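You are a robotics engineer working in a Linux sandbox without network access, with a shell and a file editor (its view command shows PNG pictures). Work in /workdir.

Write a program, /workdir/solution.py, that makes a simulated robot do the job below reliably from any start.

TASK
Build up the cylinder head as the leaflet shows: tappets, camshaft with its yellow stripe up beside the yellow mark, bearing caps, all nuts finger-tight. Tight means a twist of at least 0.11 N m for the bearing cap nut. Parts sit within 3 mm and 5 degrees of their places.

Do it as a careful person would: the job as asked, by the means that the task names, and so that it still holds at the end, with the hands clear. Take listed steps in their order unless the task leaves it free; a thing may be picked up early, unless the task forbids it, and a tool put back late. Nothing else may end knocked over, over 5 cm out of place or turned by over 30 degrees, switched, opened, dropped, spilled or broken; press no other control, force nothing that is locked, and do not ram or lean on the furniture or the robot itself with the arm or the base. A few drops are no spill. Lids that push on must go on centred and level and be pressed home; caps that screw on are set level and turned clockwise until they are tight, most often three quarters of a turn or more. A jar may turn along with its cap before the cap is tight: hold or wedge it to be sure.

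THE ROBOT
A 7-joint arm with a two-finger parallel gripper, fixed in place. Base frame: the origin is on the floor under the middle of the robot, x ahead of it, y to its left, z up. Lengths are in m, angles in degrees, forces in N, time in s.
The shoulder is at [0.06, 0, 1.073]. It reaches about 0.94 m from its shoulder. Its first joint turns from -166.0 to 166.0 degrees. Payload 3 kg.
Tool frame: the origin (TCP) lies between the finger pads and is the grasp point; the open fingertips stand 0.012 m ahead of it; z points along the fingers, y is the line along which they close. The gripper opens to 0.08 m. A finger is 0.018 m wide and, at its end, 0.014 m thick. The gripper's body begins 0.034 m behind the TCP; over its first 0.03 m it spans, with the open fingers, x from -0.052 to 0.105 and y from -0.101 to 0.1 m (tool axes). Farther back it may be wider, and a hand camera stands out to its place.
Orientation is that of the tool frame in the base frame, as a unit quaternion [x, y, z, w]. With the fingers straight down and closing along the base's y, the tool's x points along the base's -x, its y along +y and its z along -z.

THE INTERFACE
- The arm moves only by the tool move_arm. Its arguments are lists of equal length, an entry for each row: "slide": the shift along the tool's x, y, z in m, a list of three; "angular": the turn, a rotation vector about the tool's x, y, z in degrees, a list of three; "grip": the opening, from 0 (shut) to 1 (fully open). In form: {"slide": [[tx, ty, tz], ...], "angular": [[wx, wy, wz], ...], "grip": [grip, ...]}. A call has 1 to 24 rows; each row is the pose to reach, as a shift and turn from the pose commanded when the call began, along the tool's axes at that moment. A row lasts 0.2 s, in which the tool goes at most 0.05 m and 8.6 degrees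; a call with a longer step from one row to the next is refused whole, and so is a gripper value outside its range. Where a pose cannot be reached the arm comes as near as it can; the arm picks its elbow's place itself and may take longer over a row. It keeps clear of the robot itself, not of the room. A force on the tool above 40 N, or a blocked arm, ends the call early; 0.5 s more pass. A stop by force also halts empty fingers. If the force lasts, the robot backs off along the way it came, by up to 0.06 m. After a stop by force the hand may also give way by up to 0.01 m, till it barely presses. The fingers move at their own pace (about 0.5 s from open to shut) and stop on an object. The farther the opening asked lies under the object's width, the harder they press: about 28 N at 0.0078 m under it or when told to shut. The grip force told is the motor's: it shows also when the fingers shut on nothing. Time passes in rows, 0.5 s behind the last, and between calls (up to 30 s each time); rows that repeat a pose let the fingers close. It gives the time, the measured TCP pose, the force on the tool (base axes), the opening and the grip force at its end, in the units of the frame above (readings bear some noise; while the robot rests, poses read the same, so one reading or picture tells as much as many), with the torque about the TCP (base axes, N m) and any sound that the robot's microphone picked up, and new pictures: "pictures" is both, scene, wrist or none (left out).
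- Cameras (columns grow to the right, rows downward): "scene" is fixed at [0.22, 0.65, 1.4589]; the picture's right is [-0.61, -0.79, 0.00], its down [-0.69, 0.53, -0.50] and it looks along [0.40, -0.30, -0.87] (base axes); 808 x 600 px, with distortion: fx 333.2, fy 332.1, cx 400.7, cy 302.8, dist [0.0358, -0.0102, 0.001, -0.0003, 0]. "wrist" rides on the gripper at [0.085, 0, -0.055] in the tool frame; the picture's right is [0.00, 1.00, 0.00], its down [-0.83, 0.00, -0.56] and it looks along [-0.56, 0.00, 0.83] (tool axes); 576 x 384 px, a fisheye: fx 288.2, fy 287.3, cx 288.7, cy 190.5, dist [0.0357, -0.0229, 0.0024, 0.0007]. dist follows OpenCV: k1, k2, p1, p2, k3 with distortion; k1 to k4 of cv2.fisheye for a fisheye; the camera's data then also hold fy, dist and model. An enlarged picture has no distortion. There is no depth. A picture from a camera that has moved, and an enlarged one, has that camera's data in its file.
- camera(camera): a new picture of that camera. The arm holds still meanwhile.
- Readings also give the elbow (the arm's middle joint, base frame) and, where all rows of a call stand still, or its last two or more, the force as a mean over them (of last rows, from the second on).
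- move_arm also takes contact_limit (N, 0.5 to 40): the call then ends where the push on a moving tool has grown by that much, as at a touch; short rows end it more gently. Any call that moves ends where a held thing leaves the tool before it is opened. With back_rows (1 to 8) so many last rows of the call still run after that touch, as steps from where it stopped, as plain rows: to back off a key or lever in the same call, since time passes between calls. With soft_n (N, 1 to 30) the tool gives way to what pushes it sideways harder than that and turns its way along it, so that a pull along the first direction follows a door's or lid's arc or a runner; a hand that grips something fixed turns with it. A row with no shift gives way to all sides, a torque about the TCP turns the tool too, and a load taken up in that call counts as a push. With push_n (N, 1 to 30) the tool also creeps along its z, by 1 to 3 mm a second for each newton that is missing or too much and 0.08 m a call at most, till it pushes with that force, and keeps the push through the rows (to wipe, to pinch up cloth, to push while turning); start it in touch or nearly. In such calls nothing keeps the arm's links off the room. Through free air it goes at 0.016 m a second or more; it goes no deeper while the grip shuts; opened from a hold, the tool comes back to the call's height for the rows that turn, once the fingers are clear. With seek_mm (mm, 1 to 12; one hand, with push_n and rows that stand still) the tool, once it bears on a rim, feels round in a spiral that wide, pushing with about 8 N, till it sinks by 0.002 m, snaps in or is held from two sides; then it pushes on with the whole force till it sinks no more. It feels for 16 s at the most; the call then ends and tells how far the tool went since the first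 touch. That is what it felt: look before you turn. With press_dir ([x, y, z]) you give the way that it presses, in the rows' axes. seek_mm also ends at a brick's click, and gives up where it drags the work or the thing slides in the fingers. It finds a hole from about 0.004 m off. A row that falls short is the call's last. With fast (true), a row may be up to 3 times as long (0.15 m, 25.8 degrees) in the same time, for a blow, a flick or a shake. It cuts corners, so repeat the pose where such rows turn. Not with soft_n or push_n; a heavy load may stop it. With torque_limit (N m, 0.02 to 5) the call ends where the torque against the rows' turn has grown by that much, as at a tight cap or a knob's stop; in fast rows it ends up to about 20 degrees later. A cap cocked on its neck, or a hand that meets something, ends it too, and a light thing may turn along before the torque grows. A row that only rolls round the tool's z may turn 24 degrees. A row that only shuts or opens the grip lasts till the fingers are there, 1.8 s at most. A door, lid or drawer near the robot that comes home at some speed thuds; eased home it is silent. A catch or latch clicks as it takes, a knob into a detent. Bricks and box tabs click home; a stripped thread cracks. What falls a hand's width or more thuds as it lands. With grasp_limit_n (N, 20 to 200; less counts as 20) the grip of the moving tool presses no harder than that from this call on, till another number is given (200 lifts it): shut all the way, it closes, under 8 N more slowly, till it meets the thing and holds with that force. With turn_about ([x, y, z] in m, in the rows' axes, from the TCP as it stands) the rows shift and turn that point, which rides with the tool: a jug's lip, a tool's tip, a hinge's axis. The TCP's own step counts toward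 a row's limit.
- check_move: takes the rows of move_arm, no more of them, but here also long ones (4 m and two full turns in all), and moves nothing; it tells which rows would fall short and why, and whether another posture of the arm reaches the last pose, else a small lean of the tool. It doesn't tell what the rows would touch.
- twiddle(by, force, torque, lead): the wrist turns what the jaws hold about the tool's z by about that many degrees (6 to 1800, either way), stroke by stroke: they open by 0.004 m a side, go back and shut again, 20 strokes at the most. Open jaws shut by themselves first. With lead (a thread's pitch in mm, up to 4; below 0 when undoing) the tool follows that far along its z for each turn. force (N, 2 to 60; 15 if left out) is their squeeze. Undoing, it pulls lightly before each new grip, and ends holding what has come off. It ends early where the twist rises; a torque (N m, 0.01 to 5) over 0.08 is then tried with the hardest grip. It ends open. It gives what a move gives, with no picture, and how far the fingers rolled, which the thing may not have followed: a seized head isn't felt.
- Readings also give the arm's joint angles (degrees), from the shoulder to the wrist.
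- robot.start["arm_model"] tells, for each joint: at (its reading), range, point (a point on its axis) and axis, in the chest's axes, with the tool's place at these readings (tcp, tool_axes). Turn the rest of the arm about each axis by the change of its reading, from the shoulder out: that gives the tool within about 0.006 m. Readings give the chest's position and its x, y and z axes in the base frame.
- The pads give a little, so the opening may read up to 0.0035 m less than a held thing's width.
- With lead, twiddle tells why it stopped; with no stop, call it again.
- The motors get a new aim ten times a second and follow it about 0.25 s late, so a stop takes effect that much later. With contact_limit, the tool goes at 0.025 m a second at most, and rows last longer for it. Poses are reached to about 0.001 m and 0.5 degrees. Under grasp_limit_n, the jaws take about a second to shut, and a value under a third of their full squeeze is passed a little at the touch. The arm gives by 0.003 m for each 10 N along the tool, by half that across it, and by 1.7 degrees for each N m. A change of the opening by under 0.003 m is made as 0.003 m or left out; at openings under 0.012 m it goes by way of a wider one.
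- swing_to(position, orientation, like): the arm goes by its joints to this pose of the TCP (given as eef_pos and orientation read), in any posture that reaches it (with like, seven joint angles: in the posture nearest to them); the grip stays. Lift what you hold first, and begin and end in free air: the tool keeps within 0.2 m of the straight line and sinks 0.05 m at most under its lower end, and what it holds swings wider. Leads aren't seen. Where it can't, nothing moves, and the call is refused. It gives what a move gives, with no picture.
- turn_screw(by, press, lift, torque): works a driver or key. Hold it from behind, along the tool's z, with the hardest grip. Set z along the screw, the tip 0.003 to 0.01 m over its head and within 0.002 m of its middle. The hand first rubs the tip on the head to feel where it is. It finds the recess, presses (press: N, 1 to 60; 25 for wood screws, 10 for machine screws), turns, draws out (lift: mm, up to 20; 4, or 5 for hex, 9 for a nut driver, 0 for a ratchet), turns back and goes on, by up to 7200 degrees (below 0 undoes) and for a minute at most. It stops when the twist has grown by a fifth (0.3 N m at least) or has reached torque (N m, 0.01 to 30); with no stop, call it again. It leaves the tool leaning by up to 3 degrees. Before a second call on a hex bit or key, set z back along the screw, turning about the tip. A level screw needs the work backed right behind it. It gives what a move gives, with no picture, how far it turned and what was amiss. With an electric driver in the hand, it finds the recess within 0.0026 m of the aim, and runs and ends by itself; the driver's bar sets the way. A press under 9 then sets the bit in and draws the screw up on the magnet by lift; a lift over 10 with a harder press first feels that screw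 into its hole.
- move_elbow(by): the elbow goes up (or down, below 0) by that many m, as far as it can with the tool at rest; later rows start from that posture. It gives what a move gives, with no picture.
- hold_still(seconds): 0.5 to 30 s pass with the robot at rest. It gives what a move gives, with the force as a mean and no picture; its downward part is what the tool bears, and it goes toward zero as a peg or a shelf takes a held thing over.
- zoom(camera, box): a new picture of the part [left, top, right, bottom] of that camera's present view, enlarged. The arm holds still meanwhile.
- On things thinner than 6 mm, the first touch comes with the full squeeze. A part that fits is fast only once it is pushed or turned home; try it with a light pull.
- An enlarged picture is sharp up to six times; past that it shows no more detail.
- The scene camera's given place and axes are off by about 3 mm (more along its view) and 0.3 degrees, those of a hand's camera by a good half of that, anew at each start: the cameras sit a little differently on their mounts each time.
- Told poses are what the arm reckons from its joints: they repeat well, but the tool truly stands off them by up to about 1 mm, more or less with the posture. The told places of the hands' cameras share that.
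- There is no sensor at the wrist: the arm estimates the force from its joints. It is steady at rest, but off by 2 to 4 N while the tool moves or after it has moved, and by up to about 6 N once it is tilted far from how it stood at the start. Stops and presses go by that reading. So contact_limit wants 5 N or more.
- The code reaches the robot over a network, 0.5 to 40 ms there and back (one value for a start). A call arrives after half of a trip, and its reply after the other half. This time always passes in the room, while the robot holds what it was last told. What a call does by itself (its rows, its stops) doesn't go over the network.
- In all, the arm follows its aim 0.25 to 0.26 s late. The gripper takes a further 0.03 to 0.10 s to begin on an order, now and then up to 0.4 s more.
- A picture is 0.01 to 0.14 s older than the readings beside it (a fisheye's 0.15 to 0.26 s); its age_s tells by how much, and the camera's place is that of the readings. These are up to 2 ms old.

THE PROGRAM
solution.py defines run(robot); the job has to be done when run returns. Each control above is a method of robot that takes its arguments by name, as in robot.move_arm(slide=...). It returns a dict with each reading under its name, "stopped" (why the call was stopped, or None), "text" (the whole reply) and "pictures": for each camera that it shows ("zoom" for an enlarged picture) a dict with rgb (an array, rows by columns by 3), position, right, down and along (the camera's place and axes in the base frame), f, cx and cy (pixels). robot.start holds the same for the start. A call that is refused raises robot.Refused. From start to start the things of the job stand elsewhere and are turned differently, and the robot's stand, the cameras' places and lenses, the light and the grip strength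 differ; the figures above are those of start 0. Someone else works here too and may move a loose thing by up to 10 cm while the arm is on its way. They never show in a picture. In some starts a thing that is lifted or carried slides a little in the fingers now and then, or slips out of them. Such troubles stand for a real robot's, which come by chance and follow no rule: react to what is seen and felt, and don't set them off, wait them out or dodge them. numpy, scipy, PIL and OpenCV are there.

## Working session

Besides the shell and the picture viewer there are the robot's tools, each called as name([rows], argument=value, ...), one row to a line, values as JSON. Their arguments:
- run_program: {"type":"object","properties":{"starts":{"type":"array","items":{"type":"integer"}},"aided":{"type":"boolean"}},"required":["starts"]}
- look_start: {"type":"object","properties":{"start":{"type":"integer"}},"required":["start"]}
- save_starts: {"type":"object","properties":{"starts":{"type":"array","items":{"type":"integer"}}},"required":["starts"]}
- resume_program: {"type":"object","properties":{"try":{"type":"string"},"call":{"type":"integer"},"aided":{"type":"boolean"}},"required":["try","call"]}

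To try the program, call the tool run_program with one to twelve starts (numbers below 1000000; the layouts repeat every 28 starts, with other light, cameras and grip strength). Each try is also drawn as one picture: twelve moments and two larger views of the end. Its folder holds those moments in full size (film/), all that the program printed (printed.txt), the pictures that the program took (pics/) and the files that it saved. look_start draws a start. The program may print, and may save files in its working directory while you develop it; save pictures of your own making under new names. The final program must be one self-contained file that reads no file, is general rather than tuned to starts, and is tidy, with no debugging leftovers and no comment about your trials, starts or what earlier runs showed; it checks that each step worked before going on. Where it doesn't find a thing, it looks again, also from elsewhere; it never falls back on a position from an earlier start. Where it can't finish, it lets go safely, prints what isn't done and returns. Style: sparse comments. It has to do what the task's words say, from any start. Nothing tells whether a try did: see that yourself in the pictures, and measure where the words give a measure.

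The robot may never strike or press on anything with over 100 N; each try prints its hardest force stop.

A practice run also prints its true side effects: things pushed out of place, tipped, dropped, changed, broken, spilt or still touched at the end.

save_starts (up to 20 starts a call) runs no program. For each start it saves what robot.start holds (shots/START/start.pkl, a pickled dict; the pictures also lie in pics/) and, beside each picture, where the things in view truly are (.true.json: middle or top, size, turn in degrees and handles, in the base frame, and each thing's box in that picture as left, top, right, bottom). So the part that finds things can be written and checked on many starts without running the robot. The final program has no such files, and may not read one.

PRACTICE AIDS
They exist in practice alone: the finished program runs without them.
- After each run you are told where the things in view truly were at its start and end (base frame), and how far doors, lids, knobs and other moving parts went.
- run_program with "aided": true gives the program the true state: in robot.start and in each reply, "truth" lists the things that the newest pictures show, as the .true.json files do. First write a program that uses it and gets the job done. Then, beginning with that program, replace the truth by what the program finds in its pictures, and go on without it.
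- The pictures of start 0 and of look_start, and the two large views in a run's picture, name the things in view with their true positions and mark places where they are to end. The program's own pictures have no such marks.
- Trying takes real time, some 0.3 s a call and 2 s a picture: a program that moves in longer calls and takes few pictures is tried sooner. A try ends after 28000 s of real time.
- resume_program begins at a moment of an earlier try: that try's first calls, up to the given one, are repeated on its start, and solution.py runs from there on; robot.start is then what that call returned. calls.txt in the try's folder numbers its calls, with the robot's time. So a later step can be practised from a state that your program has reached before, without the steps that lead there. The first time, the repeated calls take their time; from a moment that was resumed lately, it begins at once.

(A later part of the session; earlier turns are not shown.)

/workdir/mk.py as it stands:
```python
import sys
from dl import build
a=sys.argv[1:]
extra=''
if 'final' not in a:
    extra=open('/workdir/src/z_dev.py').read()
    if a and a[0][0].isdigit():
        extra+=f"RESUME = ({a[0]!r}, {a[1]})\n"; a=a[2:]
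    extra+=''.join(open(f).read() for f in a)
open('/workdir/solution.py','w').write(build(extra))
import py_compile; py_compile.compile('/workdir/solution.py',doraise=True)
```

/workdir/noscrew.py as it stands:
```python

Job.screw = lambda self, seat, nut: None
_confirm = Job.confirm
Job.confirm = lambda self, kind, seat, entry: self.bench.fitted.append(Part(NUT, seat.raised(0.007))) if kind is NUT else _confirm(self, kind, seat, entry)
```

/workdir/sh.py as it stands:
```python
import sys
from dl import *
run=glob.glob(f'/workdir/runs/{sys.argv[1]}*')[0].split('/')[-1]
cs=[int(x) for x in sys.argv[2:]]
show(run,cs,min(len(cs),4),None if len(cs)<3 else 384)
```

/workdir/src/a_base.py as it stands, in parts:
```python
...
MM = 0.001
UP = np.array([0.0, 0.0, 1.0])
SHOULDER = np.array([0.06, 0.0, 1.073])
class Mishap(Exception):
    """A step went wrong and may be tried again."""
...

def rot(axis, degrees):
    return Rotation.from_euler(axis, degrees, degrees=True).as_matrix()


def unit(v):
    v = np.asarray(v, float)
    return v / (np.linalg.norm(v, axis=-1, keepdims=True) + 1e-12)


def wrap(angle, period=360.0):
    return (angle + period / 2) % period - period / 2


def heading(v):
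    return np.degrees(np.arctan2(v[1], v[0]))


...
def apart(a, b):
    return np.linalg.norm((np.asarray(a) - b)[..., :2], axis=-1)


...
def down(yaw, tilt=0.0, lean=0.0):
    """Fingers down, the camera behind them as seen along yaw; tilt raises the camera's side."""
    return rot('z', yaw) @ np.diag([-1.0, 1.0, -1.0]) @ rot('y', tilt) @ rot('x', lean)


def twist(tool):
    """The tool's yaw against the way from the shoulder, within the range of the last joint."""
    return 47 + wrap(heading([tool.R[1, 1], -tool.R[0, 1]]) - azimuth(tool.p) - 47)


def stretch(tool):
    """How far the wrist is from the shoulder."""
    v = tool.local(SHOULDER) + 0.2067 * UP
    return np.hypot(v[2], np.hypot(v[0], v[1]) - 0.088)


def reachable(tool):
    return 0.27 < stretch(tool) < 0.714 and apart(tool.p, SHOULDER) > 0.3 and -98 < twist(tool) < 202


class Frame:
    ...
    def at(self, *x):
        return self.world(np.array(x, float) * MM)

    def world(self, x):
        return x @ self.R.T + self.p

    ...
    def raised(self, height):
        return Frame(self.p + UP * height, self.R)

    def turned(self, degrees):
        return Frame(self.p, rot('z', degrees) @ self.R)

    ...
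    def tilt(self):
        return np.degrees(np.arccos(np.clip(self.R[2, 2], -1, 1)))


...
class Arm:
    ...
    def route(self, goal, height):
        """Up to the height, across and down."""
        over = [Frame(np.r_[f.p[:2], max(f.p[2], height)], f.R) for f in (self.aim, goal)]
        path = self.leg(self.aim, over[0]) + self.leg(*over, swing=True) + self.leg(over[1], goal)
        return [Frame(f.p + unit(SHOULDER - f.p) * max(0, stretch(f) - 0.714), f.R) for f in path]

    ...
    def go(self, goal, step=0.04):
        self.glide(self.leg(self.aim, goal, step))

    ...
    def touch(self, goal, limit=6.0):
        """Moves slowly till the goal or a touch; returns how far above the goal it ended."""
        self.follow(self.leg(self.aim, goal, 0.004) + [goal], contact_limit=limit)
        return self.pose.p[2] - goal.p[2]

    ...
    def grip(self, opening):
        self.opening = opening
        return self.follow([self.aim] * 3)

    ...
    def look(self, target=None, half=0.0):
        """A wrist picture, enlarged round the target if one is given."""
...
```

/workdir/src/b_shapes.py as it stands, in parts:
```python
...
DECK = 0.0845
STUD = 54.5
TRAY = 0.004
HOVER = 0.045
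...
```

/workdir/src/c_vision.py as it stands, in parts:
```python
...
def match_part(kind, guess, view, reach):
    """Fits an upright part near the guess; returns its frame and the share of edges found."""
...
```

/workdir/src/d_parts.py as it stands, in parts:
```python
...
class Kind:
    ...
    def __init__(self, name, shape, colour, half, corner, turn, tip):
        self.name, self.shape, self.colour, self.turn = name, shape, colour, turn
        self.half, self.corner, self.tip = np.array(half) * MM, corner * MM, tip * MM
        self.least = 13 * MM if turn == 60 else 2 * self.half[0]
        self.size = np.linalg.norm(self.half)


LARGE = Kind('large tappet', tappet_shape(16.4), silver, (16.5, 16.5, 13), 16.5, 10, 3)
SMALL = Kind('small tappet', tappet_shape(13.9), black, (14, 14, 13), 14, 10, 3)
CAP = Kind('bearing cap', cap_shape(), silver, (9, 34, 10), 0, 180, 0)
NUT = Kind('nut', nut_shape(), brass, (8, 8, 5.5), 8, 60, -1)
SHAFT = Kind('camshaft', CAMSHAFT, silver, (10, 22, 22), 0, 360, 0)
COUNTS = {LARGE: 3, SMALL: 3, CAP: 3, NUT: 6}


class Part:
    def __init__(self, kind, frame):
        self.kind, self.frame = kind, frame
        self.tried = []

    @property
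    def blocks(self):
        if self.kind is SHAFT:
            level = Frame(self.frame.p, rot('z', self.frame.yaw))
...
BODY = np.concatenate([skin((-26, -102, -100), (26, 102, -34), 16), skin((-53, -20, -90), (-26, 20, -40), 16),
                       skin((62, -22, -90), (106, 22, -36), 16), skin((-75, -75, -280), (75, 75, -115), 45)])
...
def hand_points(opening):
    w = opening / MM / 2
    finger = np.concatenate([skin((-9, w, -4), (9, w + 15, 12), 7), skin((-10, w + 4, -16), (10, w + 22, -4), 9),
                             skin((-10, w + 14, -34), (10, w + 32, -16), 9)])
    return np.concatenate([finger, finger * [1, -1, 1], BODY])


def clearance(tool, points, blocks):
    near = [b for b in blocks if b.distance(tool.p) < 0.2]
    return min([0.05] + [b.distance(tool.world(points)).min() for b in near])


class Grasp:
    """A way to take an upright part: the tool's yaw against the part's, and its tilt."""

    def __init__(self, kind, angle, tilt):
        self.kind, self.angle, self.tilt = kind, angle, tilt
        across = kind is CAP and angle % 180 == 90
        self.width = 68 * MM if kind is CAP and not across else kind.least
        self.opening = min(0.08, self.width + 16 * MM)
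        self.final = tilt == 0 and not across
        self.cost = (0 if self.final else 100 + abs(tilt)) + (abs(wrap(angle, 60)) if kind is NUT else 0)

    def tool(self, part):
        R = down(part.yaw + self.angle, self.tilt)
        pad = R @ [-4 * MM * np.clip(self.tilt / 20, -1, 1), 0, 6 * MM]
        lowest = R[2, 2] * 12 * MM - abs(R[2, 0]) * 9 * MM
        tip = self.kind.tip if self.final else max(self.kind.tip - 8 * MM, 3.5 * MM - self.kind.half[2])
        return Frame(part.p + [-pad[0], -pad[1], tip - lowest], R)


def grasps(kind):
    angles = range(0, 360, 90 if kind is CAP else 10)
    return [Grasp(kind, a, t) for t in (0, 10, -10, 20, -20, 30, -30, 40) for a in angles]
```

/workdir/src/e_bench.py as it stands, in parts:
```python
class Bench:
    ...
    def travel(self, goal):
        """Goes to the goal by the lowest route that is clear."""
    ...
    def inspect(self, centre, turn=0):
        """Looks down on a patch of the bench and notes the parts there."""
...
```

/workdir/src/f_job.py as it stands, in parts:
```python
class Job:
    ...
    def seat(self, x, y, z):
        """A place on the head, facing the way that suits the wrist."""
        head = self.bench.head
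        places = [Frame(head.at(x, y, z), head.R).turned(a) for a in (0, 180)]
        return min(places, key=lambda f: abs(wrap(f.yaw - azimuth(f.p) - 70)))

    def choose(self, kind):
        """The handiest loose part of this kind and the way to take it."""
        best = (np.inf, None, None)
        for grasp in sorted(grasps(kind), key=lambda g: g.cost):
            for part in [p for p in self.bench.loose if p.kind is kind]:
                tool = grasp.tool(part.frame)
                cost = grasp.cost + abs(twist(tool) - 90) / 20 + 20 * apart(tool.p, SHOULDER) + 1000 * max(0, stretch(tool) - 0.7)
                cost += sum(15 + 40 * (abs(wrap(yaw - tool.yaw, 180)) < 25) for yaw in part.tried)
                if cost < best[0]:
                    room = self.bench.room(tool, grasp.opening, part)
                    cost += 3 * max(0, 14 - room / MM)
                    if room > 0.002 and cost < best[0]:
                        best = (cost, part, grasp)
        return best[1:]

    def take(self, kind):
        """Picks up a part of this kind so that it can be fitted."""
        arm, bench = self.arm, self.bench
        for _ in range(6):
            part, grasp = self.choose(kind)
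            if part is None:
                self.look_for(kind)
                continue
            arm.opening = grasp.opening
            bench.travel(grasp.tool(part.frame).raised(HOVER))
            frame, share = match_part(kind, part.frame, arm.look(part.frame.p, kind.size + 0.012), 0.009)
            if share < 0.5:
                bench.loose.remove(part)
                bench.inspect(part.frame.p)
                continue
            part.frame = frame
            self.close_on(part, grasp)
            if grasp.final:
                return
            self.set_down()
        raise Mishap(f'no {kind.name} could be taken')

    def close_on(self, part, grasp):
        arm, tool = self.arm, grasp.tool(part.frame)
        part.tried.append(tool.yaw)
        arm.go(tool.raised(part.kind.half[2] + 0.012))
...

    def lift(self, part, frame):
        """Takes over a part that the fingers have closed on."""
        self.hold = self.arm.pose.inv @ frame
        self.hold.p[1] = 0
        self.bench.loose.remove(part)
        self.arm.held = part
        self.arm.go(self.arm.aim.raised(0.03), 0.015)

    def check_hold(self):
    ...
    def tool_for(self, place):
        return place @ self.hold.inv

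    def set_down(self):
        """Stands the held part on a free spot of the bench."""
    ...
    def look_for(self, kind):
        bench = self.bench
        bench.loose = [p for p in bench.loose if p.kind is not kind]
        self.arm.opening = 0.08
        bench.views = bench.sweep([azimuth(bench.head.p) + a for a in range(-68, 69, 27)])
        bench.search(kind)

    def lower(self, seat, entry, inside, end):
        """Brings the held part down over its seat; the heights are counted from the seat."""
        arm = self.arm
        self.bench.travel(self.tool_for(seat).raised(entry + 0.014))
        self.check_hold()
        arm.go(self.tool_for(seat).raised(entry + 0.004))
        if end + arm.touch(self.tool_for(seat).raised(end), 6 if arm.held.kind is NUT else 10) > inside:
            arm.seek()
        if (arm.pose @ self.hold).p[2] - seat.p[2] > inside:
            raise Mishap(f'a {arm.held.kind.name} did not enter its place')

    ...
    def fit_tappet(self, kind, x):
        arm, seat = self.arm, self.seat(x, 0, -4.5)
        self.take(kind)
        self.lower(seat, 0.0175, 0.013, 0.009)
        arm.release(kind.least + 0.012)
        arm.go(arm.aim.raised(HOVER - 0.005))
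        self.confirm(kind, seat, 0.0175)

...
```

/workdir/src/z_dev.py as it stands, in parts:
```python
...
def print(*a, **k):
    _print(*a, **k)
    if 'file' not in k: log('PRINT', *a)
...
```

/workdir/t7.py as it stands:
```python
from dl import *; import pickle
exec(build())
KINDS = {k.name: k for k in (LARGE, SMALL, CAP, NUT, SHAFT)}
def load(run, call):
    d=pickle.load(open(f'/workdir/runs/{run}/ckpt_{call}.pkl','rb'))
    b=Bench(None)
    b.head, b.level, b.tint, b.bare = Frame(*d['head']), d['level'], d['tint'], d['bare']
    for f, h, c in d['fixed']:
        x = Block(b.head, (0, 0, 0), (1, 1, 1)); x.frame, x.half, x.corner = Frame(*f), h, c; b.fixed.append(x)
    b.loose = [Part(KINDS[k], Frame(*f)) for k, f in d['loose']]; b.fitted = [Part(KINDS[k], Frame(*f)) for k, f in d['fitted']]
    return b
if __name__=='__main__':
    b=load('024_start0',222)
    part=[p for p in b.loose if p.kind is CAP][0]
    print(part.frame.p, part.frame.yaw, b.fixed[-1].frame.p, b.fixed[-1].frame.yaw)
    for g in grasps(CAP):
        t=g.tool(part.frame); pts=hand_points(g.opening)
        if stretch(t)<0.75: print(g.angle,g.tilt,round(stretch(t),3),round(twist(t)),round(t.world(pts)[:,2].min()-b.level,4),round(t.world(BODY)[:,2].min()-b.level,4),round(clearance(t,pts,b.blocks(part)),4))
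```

```bash
cd /workdir; L=runs/026_start10/log.txt; sed -n '/fit head.*share (/,+8p' $L | cut -c1-220 | head -12; grep -n "STEP\|PRINT" $L | head -14; sed -n '/STEP 8/,+45p' $L | grep -v "camera\|fit nut\|zoom"| cut -c1-200
```

```text
[25 45s] fit head [517.9, 517.4, 823.9] yaw -44.95 tilt 0.0 moved [0.6, 0.8, -1.4] [0.0, 0.0, -0.0] share ([0.73, 1.29, 1.67], [0.1, -0.1, -0.03]) 
[26 50s]   mv 18  [0.4965, 0.4941, 0.8977] F [-0.6, -0.9, 1.2] Mz 0.08 w 0.0 22.9 j7 -81.6 elb 1.3  
[27 52s]   mv 8 {'contact_limit': 5} [0.4963, 0.4949, 0.89] F [0.5, -1.5, 1.1] Mz -0.12 w 0.0 22.5 j7 -81.6 elb 1.3 STOP stopped in row 7: the force on the tool changed by as much as was asked; the commanded pos 
[28 54s]   mv 6 {'push_n': 5} [0.4963, 0.495, 0.89] F [-0.7, -2.8, 4.9] Mz -0.14 w 0.0 22.5 j7 -81.5 elb 1.3  
[29 55s]   mv 3  [0.4964, 0.4951, 0.9175] F [0.4, -0.8, 0.0] Mz -0.3 w 0.0 22.5 j7 -82.1 elb 1.31  
[29 55s] fit head [517.9, 517.4, 823.5] yaw -45.03 tilt 0.0 moved [-0.0, -0.0, 0.0] [0.0, 0.0, -0.1] share ([0.86, 0.97, 2.08], [0.08, -0.12, 0.05]) 
[29 55s] fit head [517.9, 517.3, 823.5] yaw -45.00 tilt 0.0 moved [0.0, -0.1, 0.0] [0.0, 0.0, 0.0] share 0.76 
[30 64s]   mv 13  [0.2312, 0.6729, 0.9862] F [-2.4, -0.5, -0.7] Mz -0.1 w 0.0 22.6 j7 4.5 elb 1.23  
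[31 64s]    zoom
58:[33 78s] STEP 0 large tappet ['large tappet', -129] call 33
81:[47 104s] STEP 1 large tappet ['large tappet', -29] call 47
103:[60 123s] STEP 2 large tappet ['large tappet', 71] call 60
125:[73 142s] STEP 3 small tappet ['small tappet', -71] call 73
147:[86 161s] STEP 4 small tappet ['small tappet', 29] call 86
169:[99 180s] STEP 5 small tappet ['small tappet', 129] call 99
193:[114 205s] STEP 6 camshaft () call 114
228:[135 239s] STEP 7 bearing cap [0] call 135
268:[161 283s] STEP 8 bearing cap [-100] call 161
472:[259 497s] PRINT bearing cap: no bearing cap could be taken
685:[358 715s] PRINT bearing cap: no bearing cap could be taken
897:[457 932s] PRINT bearing cap: no bearing cap could be taken
911:[460 936s] PRINT Traceback (most recent call last):
[161 283s] STEP 8 bearing cap [-100] call 161
[162 288s]   mv 24  [-0.1796, 0.5482, 1.0767] F [0.1, -1.4, 0.4] Mz -0.04 w 0.0798 0.0 j7 -66.9 elb 1.36  
[163 289s]   mv 1  [-0.1794, 0.5483, 1.0767] F [0.1, -1.4, 0.4] Mz -0.01 w 0.0798 0.0 j7 -66.9 elb 1.36  
[165 292s]   mv 12  [0.0963, 0.5978, 1.0779] F [0.2, -1.0, 0.8] Mz -0.05 w 0.0798 0.1 j7 -69.3 elb 1.37  
[167 295s]   mv 12  [0.3639, 0.5172, 1.0775] F [0.3, 0.3, 0.9] Mz -0.21 w 0.0798 0.0 j7 -71.3 elb 1.37  
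[169 298s]   mv 12  [0.5657, 0.3226, 1.0771] F [-0.4, -0.2, 0.7] Mz -0.17 w 0.0798 0.1 j7 -72.9 elb 1.37  
[171 301s]   mv 12  [0.6559, 0.0571, 1.0775] F [-0.7, 0.5, 1.0] Mz -0.22 w 0.0798 0.0 j7 -74.1 elb 1.37  
[173 304s]   mv 12  [0.6171, -0.2192, 1.0778] F [-0.7, 0.2, 1.2] Mz -0.08 w 0.0798 0.0 j7 -75.6 elb 1.37  
[175 313s]   mv 24  [0.4911, 0.5405, 0.996] F [-0.1, -0.5, 1.0] Mz -0.13 w 0.0798 0.0 j7 -7.6 elb 1.25  
[176 314s]   mv 7  [0.3687, 0.6363, 0.9822] F [-1.1, -1.1, 0.7] Mz -0.39 w 0.0798 0.1 j7 4.9 elb 1.24  
[177 314s] fit large tappet [423.3, 657.0, 752.0] yaw 0.00 tilt 0.0 moved [-0.2, -1.8, 0.0] [0.0, 0.0, 0.0] share 0.49 err [-2.7, 48.0, -68.0] yaw -4.0 true tilt 0
[177 314s] fit large tappet [467.4, 482.6, 752.0] yaw 0.00 tilt 0.0 moved [0.5, -0.7, 0.0] [0.0, 0.0, 0.0] share 0.62 err [-29.6, -55.4, -68.0] yaw -3.0 true tilt 0
[177 314s] fit large tappet [421.7, 529.7, 752.0] yaw 0.00 tilt 0.0 moved [-0.3, 1.4, 0.0] [0.0, 0.0, 0.0] share 0.65 err [-75.3, -8.3, -68.0] yaw -3.0 true tilt 0
[177 314s] fit large tappet [527.8, 644.6, 752.0] yaw 0.00 tilt 0.0 moved [-0.6, -0.7, 0.0] [0.0, 0.0, 0.0] share 0.66 err [101.8, 35.6, -68.0] yaw -4.0 true tilt 0
[177 314s] fit bearing cap [461.8, 478.6, 749.0] yaw 45.40 tilt 0.0 moved [0.8, -0.2, 0.0] [0.0, 0.0, -4.6] share 0.51 err [-56.2, -38.4, -110.0] yaw -89.6 true tilt 0
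[177 314s] fit bearing cap [415.2, 527.5, 749.0] yaw 41.28 tilt 0.0 moved [-0.8, 0.7, 0.0] [0.0, 0.0, 1.3] share 0.57 err [-102.8, 10.5, -110.0] yaw 86.3 true tilt 0
[177 314s] fit bearing cap [525.8, 658.8, 749.0] yaw 55.31 tilt 0.0 moved [-1.1, 1.5, 0.0] [0.0, 0.0, -4.7] share 0.49 err [7.8, 141.8, -110.0] yaw -79.7 true tilt 0
[178 320s]   mv 17  [0.7368, 0.3307, 0.9635] F [-0.8, -1.0, 1.1] Mz -0.12 w 0.0798 0.0 j7 1.5 elb 1.25  
[179 320s] fit bearing cap [863.4, 333.2, 753.0] yaw -43.92 tilt 0.0 moved [0.4, 0.9, 0.0] [0.0, 0.0, -3.9] share 0.79 err [0.4, -0.8, -1.0] yaw -0.9 true tilt 0
[179 320s] fit bearing cap [785.9, 408.7, 753.0] yaw -42.51 tilt 0.0 moved [0.9, -0.1, 0.0] [0.0, 0.0, -2.5] share 0.86 err [0.9, -0.3, -1.0] yaw -0.5 true tilt 0
[180 326s]   mv 21  [0.617, -0.2191, 1.0769] F [-1.1, 0.0, 1.7] Mz -0.14 w 0.0798 0.0 j7 -75.0 elb 1.37  
[182 329s]   mv 12  [0.6559, 0.0578, 1.0778] F [-0.7, -0.4, 0.3] Mz -0.23 w 0.0798 0.1 j7 -73.6 elb 1.37  
[184 332s]   mv 12  [0.5644, 0.3223, 1.0764] F [0.6, 0.3, 1.7] Mz -0.23 w 0.0798 0.1 j7 -72.3 elb 1.37  
[186 335s]   mv 12  [0.3632, 0.5163, 1.0764] F [0.9, -0.4, 0.6] Mz -0.32 w 0.0798 0.1 j7 -70.3 elb 1.37  
[188 338s]   mv 12  [0.0962, 0.5976, 1.0771] F [0.0, 1.0, 0.5] Mz -0.21 w 0.0798 0.0 j7 -68.8 elb 1.37  
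```

```bash
cd /workdir; cat > t8.py <<'EOF'
from t7 import *
b=load('026_start10',161)
print(b.fixed[-1].frame.p, b.fixed[-1].frame.yaw)
for part in [p for p in b.loose if p.kind is CAP]:
    print(part.frame.p, part.frame.yaw)
    for g in [Grasp(CAP,a,t) for a in (0,90,180,270) for t in (-25,-20,-10,0,10,20,30,40,50,55)]:
        t=g.tool(part.frame); pts=hand_points(g.opening)
        if stretch(t)<0.73: print(g.angle,g.tilt,round(stretch(t),3),round(twist(t)),round(t.world(BODY)[:,2].min()-b.level,4),round(clearance(t,pts,b.blocks(part)),4), round(clearance(t,pts,b.fixed[-1:]),4))
EOF
python3 t8.py;  python3 sh.py 026_start10 179 168
```

```text
[0.68347392 0.76887352 0.85934734] -56.517107423581045
[0.78618081 0.40875076 0.7530001 ] -42.509959393095535
90 -25 0.69 18 0.01 0.0003 0.05
90 -20 0.7 18 0.0194 0.0002 0.0495
90 -10 0.724 18 0.0379 0.0033 0.0428
270 10 0.724 198 0.0498 0.0033 0.0428
270 20 0.7 198 0.0413 0.0002 0.0495
270 30 0.681 198 0.0305 0.0002 0.05
270 40 0.669 198 0.0191 0.0002 0.05
270 50 0.663 198 0.0072 0.0003 0.05
270 55 0.663 198 0.0013 -0.0025 0.05
[0.86379689 0.33315695 0.7530001 ] -44.00938648714642
90 -25 0.727 23 0.01 0.0074 0.05
270 30 0.719 203 0.0305 0.0159 0.05
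270 40 0.706 203 0.0191 0.0075 0.05
270 50 0.699 204 0.0072 0.0003 0.05
270 55 0.698 204 0.0013 -0.0006 0.05
```

View /workdir/v/a.png

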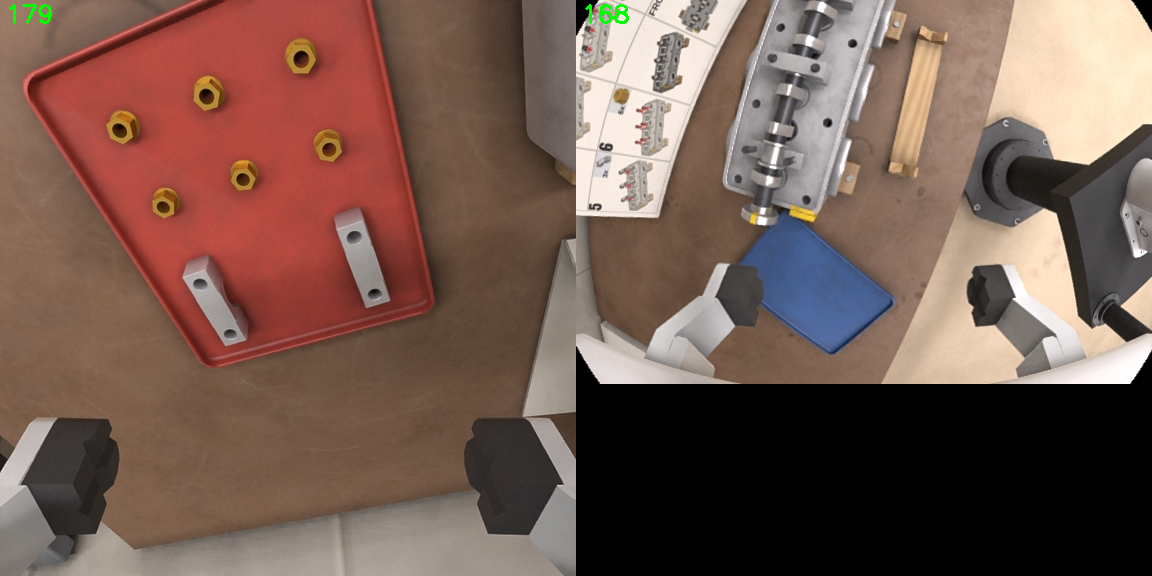

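```bash
cd /workdir; cp -r src src_v1; python3 - <<'EOF'
def sub(f,a,b,n=1):
    s=open(f).read(); assert s.count(a)>=1,(f,a); open(f,'w').write(s.replace(a,b) if n==0 else s.replace(a,b,n))
s=open('src/d_parts.py').read()
s=s[:s.index('class Grasp:')]+'''class Grasp:
    """A way to take a part with the fingers closing level. It is final if the part can be fitted from it."""

    def __init__(self, part, yaw, tilt, shift=0.0, rise=0.0):
        kind, frame, R = part.kind, part.frame, down(yaw, tilt)
        self.part, self.way = part, (yaw, tilt, shift, rise)
        axis, self.width = kind.faces(frame, R[:, 1])
        self.skew = angle_between(axis, R[:, 1])
        self.opening = min(0.08, self.width + (16 + 0.8 * self.skew * (kind is CAP)) * MM)
        point, lined_up = frame.at(0, shift, 0), turn_onto(axis, R[:, 1])
        self.closed = Frame(point + lined_up @ (frame.p - point), lined_up @ frame.R)
        self.lean = angle_between(self.closed.R[:, 2], -R[:, 2])
        self.final = self.lean < 7 and not shift and (kind is not CAP or self.width > 0.06)
        if self.final:
            self.tool = Frame(point - R[:, 2] * (kind.tip + (12 + rise) * MM), R)
        else:
            pad = R @ [-4 * MM * np.clip(tilt / 20, -1, 1), 0, 6 * MM]
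            lowest = R[2, 2] * 12 * MM - abs(R[2, 0]) * 9 * MM
            tip = max(kind.tip - 8 * MM, 3.5 * MM - kind.depth(frame)) + rise * MM
            self.tool = Frame(point + [-pad[0], -pad[1], tip - lowest], R)


def grasps(part):
    kind = part.kind
    level = min(part.frame.R.T, key=lambda axis: round(abs(axis[2]), 2))
    for yaw in heading(level) + np.arange(0, 360, 10):
        for tilt in (0, 10, -10, 20, -20, 30, 40):
            grasp = Grasp(part, yaw, tilt)
            narrow = kind is CAP and grasp.width < 0.06
            if grasp.skew < (25 if narrow or kind is NUT else 8 if kind is CAP else 15):
                yield grasp
                yield from (Grasp(part, yaw, tilt, shift) for shift in (-18, 18) * narrow)
'''
open('src/d_parts.py','w').write(s)
sub('src/d_parts.py','''        self.size = np.linalg.norm(self.half)
''','''        self.size = np.linalg.norm(self.half)

    def depth(self, frame):
        """How far the part reaches below its middle."""
        up = abs(frame.R[2])
        return up @ self.half if self is CAP else up[2] * self.half[2] + np.hypot(*up[:2]) * self.half[0]

    def faces(self, frame, closing):
        """The direction in which fingers closing this way would come to hold the part, and its width there."""
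        y = closing @ frame.R
        if self is CAP:
            ways = list(zip(np.eye(3), 2 * self.half))
        elif self is NUT and frame.tilt < 30:
            ways = [(rot('z', a)[:, 1], self.least) for a in (0, 60, 120)]
        else:
            ways = [(unit(y * [1, 1, 0]), 2 * self.half[0]), (UP, 2 * self.half[2])]
        axis, width = max(ways, key=lambda way: abs(way[0] @ y))
        return frame.R @ axis * np.sign(axis @ y), width
''')
sub('src/a_base.py','''def rot(axis, degrees):
    return Rotation.from_euler(axis, degrees, degrees=True).as_matrix()
''','''def rot(axis, degrees):
    return cv2.Rodrigues(np.eye(3)['xyz'.index(axis)] * np.radians(degrees))[0]
''')
sub('src/a_base.py','''def wrap(''','''def angle_between(a, b):
    return np.degrees(np.arccos(np.clip(a @ b, -1, 1)))


def turn_onto(a, b):
    """The shortest turn that takes one direction to another."""
    return cv2.Rodrigues(unit(np.cross(a, b)) * np.radians(angle_between(a, b)))[0]


def wrap(''')
sub('src/a_base.py',"return np.degrees(np.arccos(np.clip(self.R[2, 2], -1, 1)))","return angle_between(self.R[:, 2], UP)")
s=open('src/f_job.py').read()
a=s.index('    def choose('); b=s.index('    def lift(')
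s=s[:a]+'''    def choose(self, kind):
        """The handiest way to take a loose part of this kind."""
        def cost(grasp):
            tool, (_, tilt, shift, rise) = grasp.tool, grasp.way
            return (100 * (not grasp.final) + abs(tilt) + grasp.skew + abs(shift) / 2 + 3 * rise + abs(twist(tool) - 90) / 20
                    + 20 * apart(tool.p, SHOULDER) + 1500 * max(0, stretch(tool) - 0.7)
                    + sum(15 + 40 * (abs(wrap(yaw - tool.yaw, 180)) < 25) for yaw in grasp.part.tried))

        options = [(cost(g), g) for p in self.bench.loose if p.kind is kind for g in grasps(p) if reachable(g.tool)]
        best = (np.inf, None)
        for price, grasp in sorted(options, key=lambda o: o[0]):
            if price < best[0]:
                room = self.bench.room(grasp.tool, grasp.opening, grasp.part)
                price += 3 * max(0, 14 - room / MM)
                if room > 0.002 and price < best[0]:
                    best = (price, grasp)
        return best[1]

    def take(self, kind):
        """Picks up a part of this kind so that it can be fitted."""
        arm, bench = self.arm, self.bench
        for _ in range(6):
            grasp = self.choose(kind)
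            if grasp is None:
                self.look_for(kind)
                continue
            part, arm.opening = grasp.part, grasp.opening
            bench.travel(grasp.tool.raised(HOVER))
            frame, share = match_part(kind, part.frame, arm.look(part.frame.p, kind.size + 0.012), 0.009)
            if share < 0.5:
                bench.loose.remove(part)
                bench.inspect(part.frame.p)
                continue
            turn = wrap(frame.yaw - part.frame.yaw, kind.turn)
            part.frame = frame
            self.close_on(Grasp(part, grasp.way[0] + turn, *grasp.way[1:]))
            if grasp.final:
                return
            self.set_down()
        raise Mishap(f'no {kind.name} could be taken')

    def close_on(self, grasp):
        arm, part, tool = self.arm, grasp.part, grasp.tool
        part.tried.append(tool.yaw)
        arm.go(tool.raised(part.kind.half[2] + 0.012))
        if arm.touch(tool) > 0.005:
            raise Mishap(f'the fingers met something above a {part.kind.name}')
        if not arm.grip(0) or not -2.5 * MM < arm.width - grasp.width < (3.5 if part.kind is NUT else 1.5) * MM:
            arm.grip(grasp.opening)
            raise Mishap(f'the fingers missed a {part.kind.name}')
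        self.lift(part, grasp.closed.turned(30 * (part.kind is NUT and arm.width > 13.5 * MM)))

'''+s[b:]
open('src/f_job.py','w').write(s)
sub('src/f_job.py',"""        arm, seat = self.arm, self.seat(x, 0, -4.5)
        self.take(kind)
""","""        arm, seat = self.arm, self.seat(x, 0, -4.5)
        self.take(kind)
""")
sub('src/f_job.py',"""        arm = self.arm
        self.bench.travel(self.tool_for(seat).raised(entry + 0.014))
""","""        arm = self.arm
        facing = wrap(heading(self.hold.R[:, 0] * [-1, 1, 0]) + arm.held.kind.turn / 2, 360) // arm.held.kind.turn
        self.hold.R = self.hold.R @ rot('z', -facing * arm.held.kind.turn)
        self.bench.travel(self.tool_for(seat).raised(entry + 0.014))
""") if 0 else None
sub('src/f_job.py',"""        self.hold.p[1] = 0
        self.bench.loose.remove(part)
""","""        self.hold.p[1] = 0
        # Of the part's equal poses, the one that faces the way of the tool.
        self.hold.R = min((self.hold.R @ rot('z', a) for a in range(0, 360, part.kind.turn)), key=lambda R: R[0, 0])
        self.bench.loose.remove(part)
""")
sub('src/a_base.py',"        return [Frame(f.p + unit(SHOULDER - f.p) * max(0, stretch(f) - 0.714), f.R) for f in path]","        return [Frame(f.p + unit(SHOULDER - f.p) * max(0, stretch(f) - 0.714), f.R) for f in path[:-1]] + [goal]")
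sub('src/b_shapes.py',"STUD = 54.5","STUD = 54.0")
EOF
cat > t8.py <<'EOF'
from t7 import *
import time
# every layout: can all parts be taken, from the true start places?
N={'large silver tappet':LARGE,'small black tappet':SMALL,'bearing cap':CAP,'bearing cap nut':NUT}
b=load('026_start10',161)
j=Job.__new__(Job); j.bench=b
for k in (CAP,CAP,NUT,NUT,NUT,NUT,NUT,NUT):
    t=time.time(); g=j.choose(k)
    print(k.name, g and (np.round(g.way), round(g.skew), g.final, round(stretch(g.tool),3), round(twist(g.tool)), round(b.room(g.tool,g.opening,g.part),4)), round(time.time()-t,2)); b.loose.remove(g.part)
EOF
python3 t8.py
```

```text
Traceback (most recent call last):
  File "/workdir/t8.py", line 8, in <module>
    t=time.time(); g=j.choose(k)
                     ~~~~~~~~^^^
  File "<string>", line 966, in choose
  File "<string>", line 746, in grasps
TypeError: can't multiply sequence by non-int of type 'numpy.bool'
```

```bash
cd /workdir; python3 - <<'EOF'
def sub(f,a,b,n=1):
    s=open(f).read(); assert s.count(a)>=1,(f,a); open(f,'w').write(s.replace(a,b) if n==0 else s.replace(a,b,n))
sub('src/d_parts.py',"for shift in (-18, 18) * narrow)","for shift in (-18, 18) if narrow)")
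EOF
python3 t8.py; python3 mk.py 026_start10 161 noscrew.py
```

```text
bearing cap (array([207.,  20.,   0.,   0.]), 20, np.False_, np.float64(0.698), 178, np.float64(0.0138)) 0.13
bearing cap (array([216.,  30., -18.,   0.]), 10, np.False_, np.float64(0.699), 194, np.float64(0.0155)) 0.05
nut (array([88.,  0.,  0.,  0.]), 0, True, np.float64(0.673), 69, np.float64(0.0206)) 0.24
nut (array([71.,  0.,  0.,  0.]), 0, True, np.float64(0.65), 48, np.float64(0.0139)) 0.2
nut (array([122.,   0.,   0.,   0.]), 0, True, np.float64(0.696), 99, np.float64(0.0333)) 0.16
nut (array([175.,   0.,   0.,   0.]), 0, True, np.float64(0.631), 148, np.float64(0.0163)) 0.13
nut (array([106.,   0.,   0.,   0.]), 0, True, np.float64(0.677), 78, np.float64(0.0225)) 0.08
nut (array([ 79., -10.,   0.,   0.]), 0, np.False_, np.float64(0.702), 59, 0.05) 0.04
```

resume_program(try="026_start10", call=161, aided=true)

```text
start 10: the program ran to its end; ended at 470 s after 100 calls; force stops 1, the hardest at 40 N; side effects: none; picture: runs/027_start10/film.png
truly, at the start (base frame, m): large silver tappet middle [0.165, 0.698, 0.757], turned -71.0 degrees; small black tappet middle [0.188, 0.63, 0.757], turned -71.0 degrees; large silver tappet middle [0.252, 0.652, 0.757], turned -71.0 degrees; small black tappet middle [0.229, 0.72, 0.757], turned -71.0 degrees; large silver tappet middle [0.293, 0.742, 0.757], turned -71.0 degrees; small black tappet middle [0.317, 0.674, 0.757], turned -71.0 degrees; camshaft middle [0.414, 0.409, 0.769], turned -41.0 degrees; bearing cap middle [0.785, 0.409, 0.754], turned -42.0 degrees; bearing cap middle [0.824, 0.372, 0.754], turned -47.0 degrees; bearing cap middle [0.863, 0.334, 0.754], turned -43.0 degrees; bearing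 cap nut middle [0.73, 0.352, 0.749], turned -44.0 degrees; bearing cap nut middle [0.695, 0.317, 0.749], turned -35.0 degrees; bearing cap nut middle [0.768, 0.315, 0.749], turned -27.0 degrees; bearing cap nut middle [0.733, 0.279, 0.749], turned -18.0 degrees; bearing cap nut middle [0.807, 0.277, 0.749], turned -10.0 degrees; bearing cap nut middle [0.772, 0.241, 0.749], turned -1.0 degrees
truly, at the end (base frame, m): large silver tappet middle [0.426, 0.609, 0.82], turned -106.0 degrees; small black tappet middle [0.468, 0.568, 0.82], turned -109.0 degrees; large silver tappet middle [0.568, 0.467, 0.82], turned -117.0 degrees; large silver tappet middle [0.497, 0.538, 0.82], turned -97.0 degrees; camshaft middle [0.507, 0.528, 0.848], turned -45.0 degrees; bearing cap middle [0.447, 0.588, 0.859], turned -45.0 degrees; bearing cap middle [0.518, 0.517, 0.859], turned -45.0 degrees; bearing cap middle [0.588, 0.446, 0.859], turned -45.0 degrees; bearing cap nut middle [0.73, 0.352, 0.749], turned -44.0 degrees; bearing cap nut middle [0.695, 0.317, 0.749], turned -35.0 degrees; bearing cap nut middle [0.768, 0.314, 0.749], turned -27.0 degrees; bearing cap nut middle [0.368, 0.35, 0.745], turned 45.0 degrees; bearing cap nut middle [0.807, 0.277, 0.749], turned -10.0 degrees; bearing cap nut middle [0.501, 0.501, 0.881], turned 11.0 degrees; camshaft rest middle [0.426, 0.399, 0.754], turned -41.0 degrees; tappet tray middle [0.241, 0.686, 0.746], turned -71.0 degrees
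nut: a nut did not enter its place
a nut slipped out of the fingers
nut: a nut did not enter its place
nut: a nut did not enter its place
Traceback (most recent call last):
  File "solution.py", line 1358, in run
    _run(Spy(robot))
    ~~~~^^^^^^^^^^^^
  File "solution.py", line 1266, in run
    Job(robot).run()
    ~~~~~~~~~~~~~~^^
  File "solution.py", line 1261, in run
    self.insist('nut', self.fit_nut, x, y)
    ~~~~~~~~~~~^^^^^^^^^^^^^^^^^^^^^^^^^^^
  File "solution.py", line 1349, in _ins
    _insist(self, name, *a)
    ~~~~~~~^^^^^^^^^^^^^^^^
  File "solution.py", line 1235, in insist
    raise Unfinished(f'{name} failed repeatedly')
<run_path>.Unfinished: nut failed repeatedly

real 243 cpu 4 loose 5 fitted 10
```

```bash
cd /workdir; L=runs/027_start10/log.txt; sed -n '/STEP 10/,$p' $L | grep -v "camera\|zoom"| cut -c1-210 | sed -n 1,75p
```

```text
[213 367s] STEP 10 nut [0, -24] call 213
[214 371s]   mv 15  [0.7727, 0.2402, 0.8043] F [-0.4, 0.1, 1.4] Mz -0.26 w 0.0286 0.0 j7 -59.1 elb 1.17  
[215 371s] fit nut [769.9, 242.0, 748.5] yaw -31.61 tilt 0.0 moved [0.3, 0.9, 0.0] [0.0, 0.0, 0.8] share 0.81 err [-2.1, 1.0, -0.5] yaw -0.6 true tilt 0
[216 372s]   mv 3  [0.7701, 0.2422, 0.777] F [-1.3, -1.5, 1.2] Mz -0.13 w 0.0286 0.1 j7 -59.5 elb 1.16  
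[217 374s]   mv 6 {'contact_limit': 6.0} [0.7699, 0.2416, 0.7596] F [-0.3, -0.8, 1.4] Mz -0.17 w 0.0286 0.0 j7 -59.5 elb 1.15  
[218 375s]   mv 3  [0.7699, 0.2417, 0.7596] F [0.7, -1.9, 1.3] Mz -0.15 w 0.0125 29.1 j7 -59.2 elb 1.15  
[219 377s]   mv 5  [0.7697, 0.2415, 0.7892] F [0.1, 0.8, 0.8] Mz -0.23 w 0.0125 29.1 j7 -59.3 elb 1.17  
[220 381s]   mv 17  [0.5015, 0.4996, 0.9101] F [-0.4, -0.6, 1.3] Mz -0.17 w 0.0122 28.9 j7 -71.0 elb 1.29  
[221 381s] fit nut [501.4, 499.1, 899.0] yaw 135.00 tilt 0.2 moved [0.7, 0.4, 0.0] [-0.0, 0.7, -0.0] share 0.29 err [-0.6, 0.1, 1.0] yaw -0.0 true tilt 0
[221 381s] fit nut [500.8, 499.8, 897.0] yaw 135.00 tilt 1.3 moved [-0.2, 0.3, -1.0] [-0.0, -0.8, 0.0] share 0.28 err [-1.2, 0.8, -1.0] yaw -0.0 true tilt 0
[221 381s] fit nut [501.8, 500.4, 892.1] yaw 135.00 tilt 0.4 moved [0.1, -0.8, 0.9] [-0.0, 0.1, 0.0] share 0.14 err [-0.2, 1.4, -5.9] yaw -0.0 true tilt 0
[221 381s] fit nut [501.6, 498.9, 899.1] yaw 135.00 tilt 0.5 moved [0.2, 0.0, -0.2] [0.0, 0.0, 0.0] share 0.29 err [-0.4, -0.1, 1.1] yaw -0.0 true tilt 0
[222 382s]   mv 3  [0.501, 0.5001, 0.8992] F [-0.4, -0.2, 0.3] Mz -0.12 w 0.0122 29.3 j7 -70.1 elb 1.28  
[223 383s]   mv 4 {'contact_limit': 6} [0.5013, 0.4999, 0.8943] F [0.0, 0.1, 1.7] Mz -0.11 w 0.0122 28.2 j7 -69.9 elb 1.28 STOP stopped in row 3: the force on the tool changed by as much as was asked; the comma
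[224 387s]   mv 3 {'push_n': 8.0, 'seek_mm': 3.0} [0.5013, 0.4999, 0.8941] F [-0.4, 1.9, 0.2] Mz -0.08 w 0.0122 29.3 j7 -70.1 elb 1.28 STOP stopped in row 3: it sank and bears again, or is held from two sides; 
[224 387s] PRINT nut: a nut did not enter its place
[225 388s]   mv 2  [0.5015, 0.4995, 0.9396] F [-0.8, 0.4, -1.8] Mz -0.26 w 0.0 22.7 j7 -71.7 elb 1.3 STOP stopped in row 2: the held thing left the tool; the commanded pose is now the measured one 
[225 388s] PRINT a nut slipped out of the fingers
[226 392s]   mv 16  [0.7331, 0.2773, 0.804] F [1.3, 0.4, 0.6] Mz -0.3 w 0.029 0.0 j7 -39.6 elb 1.2  
[227 392s] fit nut [731.9, 280.5, 748.5] yaw 11.67 tilt 0.0 moved [0.0, 0.5, 0.0] [0.0, 0.0, 0.9] share 0.86 err [-1.1, 1.5, -0.5] yaw -0.3 true tilt 0
[228 393s]   mv 3  [0.7316, 0.2808, 0.7768] F [-1.6, 1.1, 2.4] Mz -0.36 w 0.029 0.0 j7 -40.1 elb 1.18  
[229 395s]   mv 6 {'contact_limit': 6.0} [0.732, 0.2807, 0.76] F [-1.0, -0.8, 0.8] Mz -0.09 w 0.029 0.0 j7 -40.1 elb 1.17  
[230 396s]   mv 3  [0.732, 0.2807, 0.76] F [-1.1, -1.0, 0.7] Mz -0.06 w 0.0125 29.1 j7 -39.7 elb 1.17  
[231 398s]   mv 5  [0.7318, 0.2804, 0.79] F [-1.2, 0.2, -0.6] Mz -0.19 w 0.0125 28.6 j7 -39.8 elb 1.19  
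[232 402s]   mv 16  [0.5005, 0.5012, 0.9069] F [0.4, -0.6, 1.1] Mz -0.38 w 0.0125 29.0 j7 -71.0 elb 1.29  
[233 402s] fit nut [499.4, 499.1, 895.9] yaw 134.78 tilt 0.2 moved [0.4, 2.3, -0.5] [0.0, 0.0, -0.0] share 0.81 err [-1.6, -0.9, -1.1] yaw 0.8 true tilt 0
[233 402s] fit nut [499.7, 500.3, 895.1] yaw 134.78 tilt 0.3 moved [-0.2, 1.2, -2.7] [0.0, -0.5, -0.0] share 0.31 err [-1.3, 0.3, -1.9] yaw 0.8 true tilt 0
[233 402s] fit nut [501.2, 500.6, 888.0] yaw 134.78 tilt 0.1 moved [0.6, -0.1, 1.4] [-0.0, -0.0, -0.0] share 0.22 err [0.2, -0.4, 7.0] yaw -0.2 true tilt 0
[233 402s] fit nut [499.4, 499.0, 896.0] yaw 134.78 tilt 0.2 moved [0.1, 0.0, -0.1] [0.0, 0.0, 0.0] share 0.81 err [-1.6, -1.0, -1.0] yaw 0.8 true tilt 0
[234 403s]   mv 3  [0.5007, 0.5013, 0.9023] F [-1.4, -4.2, 7.1] Mz -0.34 w 0.0125 29.1 j7 -71.3 elb 1.29  
[235 404s]   mv 4 {'contact_limit': 6} [0.5006, 0.5013, 0.9023] F [-1.5, -1.5, 1.0] Mz -0.4 w 0.0125 29.6 j7 -71.2 elb 1.29 STOP stopped in row 2: the force on the tool changed by as much as was asked; the comm
[236 421s]   mv 3 {'push_n': 8.0, 'seek_mm': 3.0} [0.5017, 0.5039, 0.9009] F [-4.1, -0.8, 7.7] Mz 0.05 w 0.0125 29.0 j7 -72.0 elb 1.28  ['the tool went since the first touch: [0.0008, 0.0025, -0.0015]']
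[236 421s] PRINT nut: a nut did not enter its place
[237 422s]   mv 2  [0.5028, 0.5026, 0.9417] F [-1.1, 0.3, -1.0] Mz -0.31 w 0.0125 28.9 j7 -72.7 elb 1.3  
[238 425s]   mv 13  [0.3661, 0.3528, 0.7765] F [-0.1, 0.9, -0.3] Mz -0.31 w 0.0125 29.3 j7 -59.7 elb 1.32  
[239 425s] fit nut [364.7, 351.1, 767.4] yaw 134.67 tilt 0.5 moved [-0.5, 2.1, -1.8] [-0.0, -0.5, 0.0] share 0.79 err [-2.3, -0.9, -0.6] yaw 0.7 true tilt 1
[239 425s] fit nut [366.8, 352.1, 762.2] yaw 134.67 tilt 0.5 moved [0.2, -0.1, 0.4] [0.0, 0.1, 0.0] share 0.11 err [-0.2, 0.1, -5.8] yaw 0.7 true tilt 1
[239 425s] fit nut [366.9, 352.2, 759.7] yaw 134.66 tilt 1.6 moved [0.3, -0.3, -0.1] [0.0, -1.7, 0.0] share 0.1 err [-0.1, 0.2, -8.3] yaw 0.7 true tilt 1
[239 425s] fit nut [364.8, 351.0, 767.4] yaw 134.67 tilt 0.4 moved [0.1, 0.0, -0.0] [0.0, 0.0, 0.0] share 0.79 err [-2.2, -1.0, -0.6] yaw 0.7 true tilt 1
[240 426s]   mv 3  [0.3671, 0.3524, 0.7602] F [-0.6, -0.4, -1.5] Mz -0.32 w 0.0125 29.3 j7 -58.4 elb 1.31  
[241 427s]   mv 4 {'contact_limit': 5} [0.3667, 0.3523, 0.7538] F [-1.6, -1.7, 0.0] Mz -0.35 w 0.0125 29.3 j7 -57.6 elb 1.31 STOP stopped in row 4: the force on the tool passed its limit at 40 N (the readings a
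[242 428s]   mv 3  [0.3667, 0.3523, 0.7538] F [0.3, -2.1, 0.3] Mz -0.35 w 0.0245 0.0 j7 -57.6 elb 1.31  ['stops so far: 1, the hardest at 40 N']
[243 430s]   mv 4  [0.3666, 0.3518, 0.7988] F [1.4, 0.8, 0.0] Mz -0.32 w 0.0245 0.0 j7 -63.4 elb 1.34  ['stops so far: 1, the hardest at 40 N']
[244 433s]   mv 11  [0.3673, 0.3521, 0.8008] F [-1.2, 0.3, 2.2] Mz -0.26 w 0.0286 0.0 j7 -63.3 elb 1.34  ['stops so far: 1, the hardest at 40 N']
[245 433s] fit nut [365.6, 350.7, 744.5] yaw 134.61 tilt 0.0 moved [-0.3, 0.4, 0.0] [0.0, 0.0, -0.8] share 0.86 err [-2.4, -0.3, -0.5] yaw -0.4 true tilt 0
[246 434s]   mv 3  [0.366, 0.3511, 0.7726] F [-1.3, -0.2, 1.2] Mz -0.36 w 0.0286 0.1 j7 -58.1 elb 1.32  ['stops so far: 1, the hardest at 40 N']
[247 436s]   mv 6 {'contact_limit': 6.0} [0.3662, 0.3509, 0.7556] F [-2.3, -2.6, 1.1] Mz -0.21 w 0.0286 0.1 j7 -55.9 elb 1.31  ['stops so far: 1, the hardest at 40 N']
[248 437s]   mv 3  [0.3662, 0.3509, 0.7556] F [-2.4, -2.5, 1.2] Mz -0.22 w 0.0125 29.0 j7 -55.9 elb 1.31  ['stops so far: 1, the hardest at 40 N']
[249 438s]   mv 5  [0.3663, 0.3505, 0.7854] F [-1.3, -1.9, -0.6] Mz -0.31 w 0.0125 28.9 j7 -59.9 elb 1.33  ['stops so far: 1, the hardest at 40 N']
[250 442s]   mv 13  [0.5004, 0.5007, 0.9085] F [0.6, -0.1, 1.7] Mz -0.17 w 0.0122 29.1 j7 -69.6 elb 1.28  ['stops so far: 1, the hardest at 40 N']
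[251 442s] fit nut [499.0, 499.1, 896.2] yaw 135.12 tilt 0.1 moved [0.4, 2.1, 1.2] [-0.0, -0.1, 0.0] share 0.78 err [-2.0, -0.9, -0.8] yaw 0.1 true tilt 0
[251 442s] fit nut [499.0, 499.1, 896.2] yaw 135.12 tilt 0.1 moved [0.3, 2.1, -1.8] [-0.0, -0.1, -0.0] share 0.78 err [-2.0, -0.9, -0.8] yaw 0.1 true tilt 0
[251 442s] fit nut [500.4, 501.1, 893.1] yaw 135.12 tilt 0.1 moved [-0.0, -0.3, -1.7] [-0.0, -0.3, 0.0] share 0.19 err [-0.6, 1.1, -3.9] yaw 0.1 true tilt 0
[251 442s] fit nut [499.1, 499.0, 896.3] yaw 135.12 tilt 0.3 moved [0.1, 0.0, -0.1] [0.0, 0.0, 0.0] share 0.77 err [-1.9, -1.0, -0.7] yaw 0.1 true tilt 0
[252 443s]   mv 3  [0.5008, 0.5013, 0.904] F [-1.2, -2.8, 9.7] Mz -0.14 w 0.0122 29.2 j7 -69.4 elb 1.28  ['stops so far: 1, the hardest at 40 N']
[253 444s]   mv 5 {'contact_limit': 6} [0.5008, 0.5013, 0.904] F [0.1, -1.3, 1.8] Mz -0.09 w 0.0122 28.8 j7 -69.4 elb 1.28 STOP stopped in row 3: the force on the tool changed by as much as was asked; the comma
[254 461s]   mv 3 {'push_n': 8.0, 'seek_mm': 3.0} [0.5028, 0.5018, 0.9039] F [-2.5, 1.2, 6.6] Mz -0.2 w 0.0122 29.7 j7 -69.0 elb 1.28  ['the tool went since the first touch: [0.0021, 0.0015, -0.0002]', 'stops s
[254 461s] PRINT nut: a nut did not enter its place
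[255 462s]   mv 2  [0.5032, 0.5003, 0.9448] F [-2.2, -0.4, 0.1] Mz -0.33 w 0.0122 29.0 j7 -71.7 elb 1.3  ['stops so far: 1, the hardest at 40 N']
[256 465s]   mv 13  [0.3704, 0.3482, 0.7787] F [-0.8, -0.4, 0.8] Mz -0.09 w 0.0122 29.1 j7 -60.7 elb 1.32  ['stops so far: 1, the hardest at 40 N']
[257 465s] fit nut [367.8, 347.4, 766.9] yaw 136.57 tilt 0.5 moved [-1.5, 2.2, -0.4] [-0.0, 0.1, 0.0] share 0.74 err [-2.2, -1.6, -0.1] yaw 0.6 true tilt 1
[257 465s] fit nut [369.4, 348.1, 765.8] yaw 136.57 tilt 0.5 moved [-0.8, 0.7, -2.3] [0.0, 0.1, -0.0] share 0.16 err [-0.6, -0.9, -1.2] yaw 0.6 true tilt 1
[257 465s] fit nut [370.7, 348.2, 759.8] yaw 136.56 tilt 1.1 moved [0.1, -0.3, 0.6] [-0.0, -1.0, 0.0] share 0.14 err [0.7, -0.8, -7.2] yaw 0.6 true tilt 1
[257 465s] fit nut [367.5, 347.7, 766.6] yaw 136.57 tilt 0.5 moved [-0.4, 0.0, 0.3] [0.0, 0.0, 0.0] share 0.74 err [-2.5, -1.3, -0.4] yaw 0.6 true tilt 1
[258 466s]   mv 3  [0.3696, 0.3491, 0.7636] F [-1.6, -0.2, 1.4] Mz -0.14 w 0.0122 29.1 j7 -57.3 elb 1.31  ['stops so far: 1, the hardest at 40 N']
[259 468s]   mv 4 {'contact_limit': 5} [0.3692, 0.35, 0.7571] F [0.7, -1.4, 0.9] Mz -0.07 w 0.0122 29.3 j7 -55.9 elb 1.31 STOP stopped in row 4: the force on the tool changed by as much as was asked; the comman
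[260 469s]   mv 3  [0.3692, 0.35, 0.7571] F [1.0, -0.4, 2.1] Mz -0.07 w 0.0242 0.1 j7 -55.9 elb 1.31  ['stops so far: 1, the hardest at 40 N']
[261 470s]   mv 4  [0.3691, 0.3502, 0.8018] F [-0.2, 1.0, 0.3] Mz -0.26 w 0.0242 0.0 j7 -62.1 elb 1.34  ['stops so far: 1, the hardest at 40 N']
[261 470s] PRINT Traceback (most recent call last):
  File "solution.py", line 1358, in run
    _run(Spy(robot))
    ~~~~^^^^^^^^^^^^
  File "solution.py", line 1266, in run
    Job(robot).run()
    ~~~~~~~~~~~~~~^^
```

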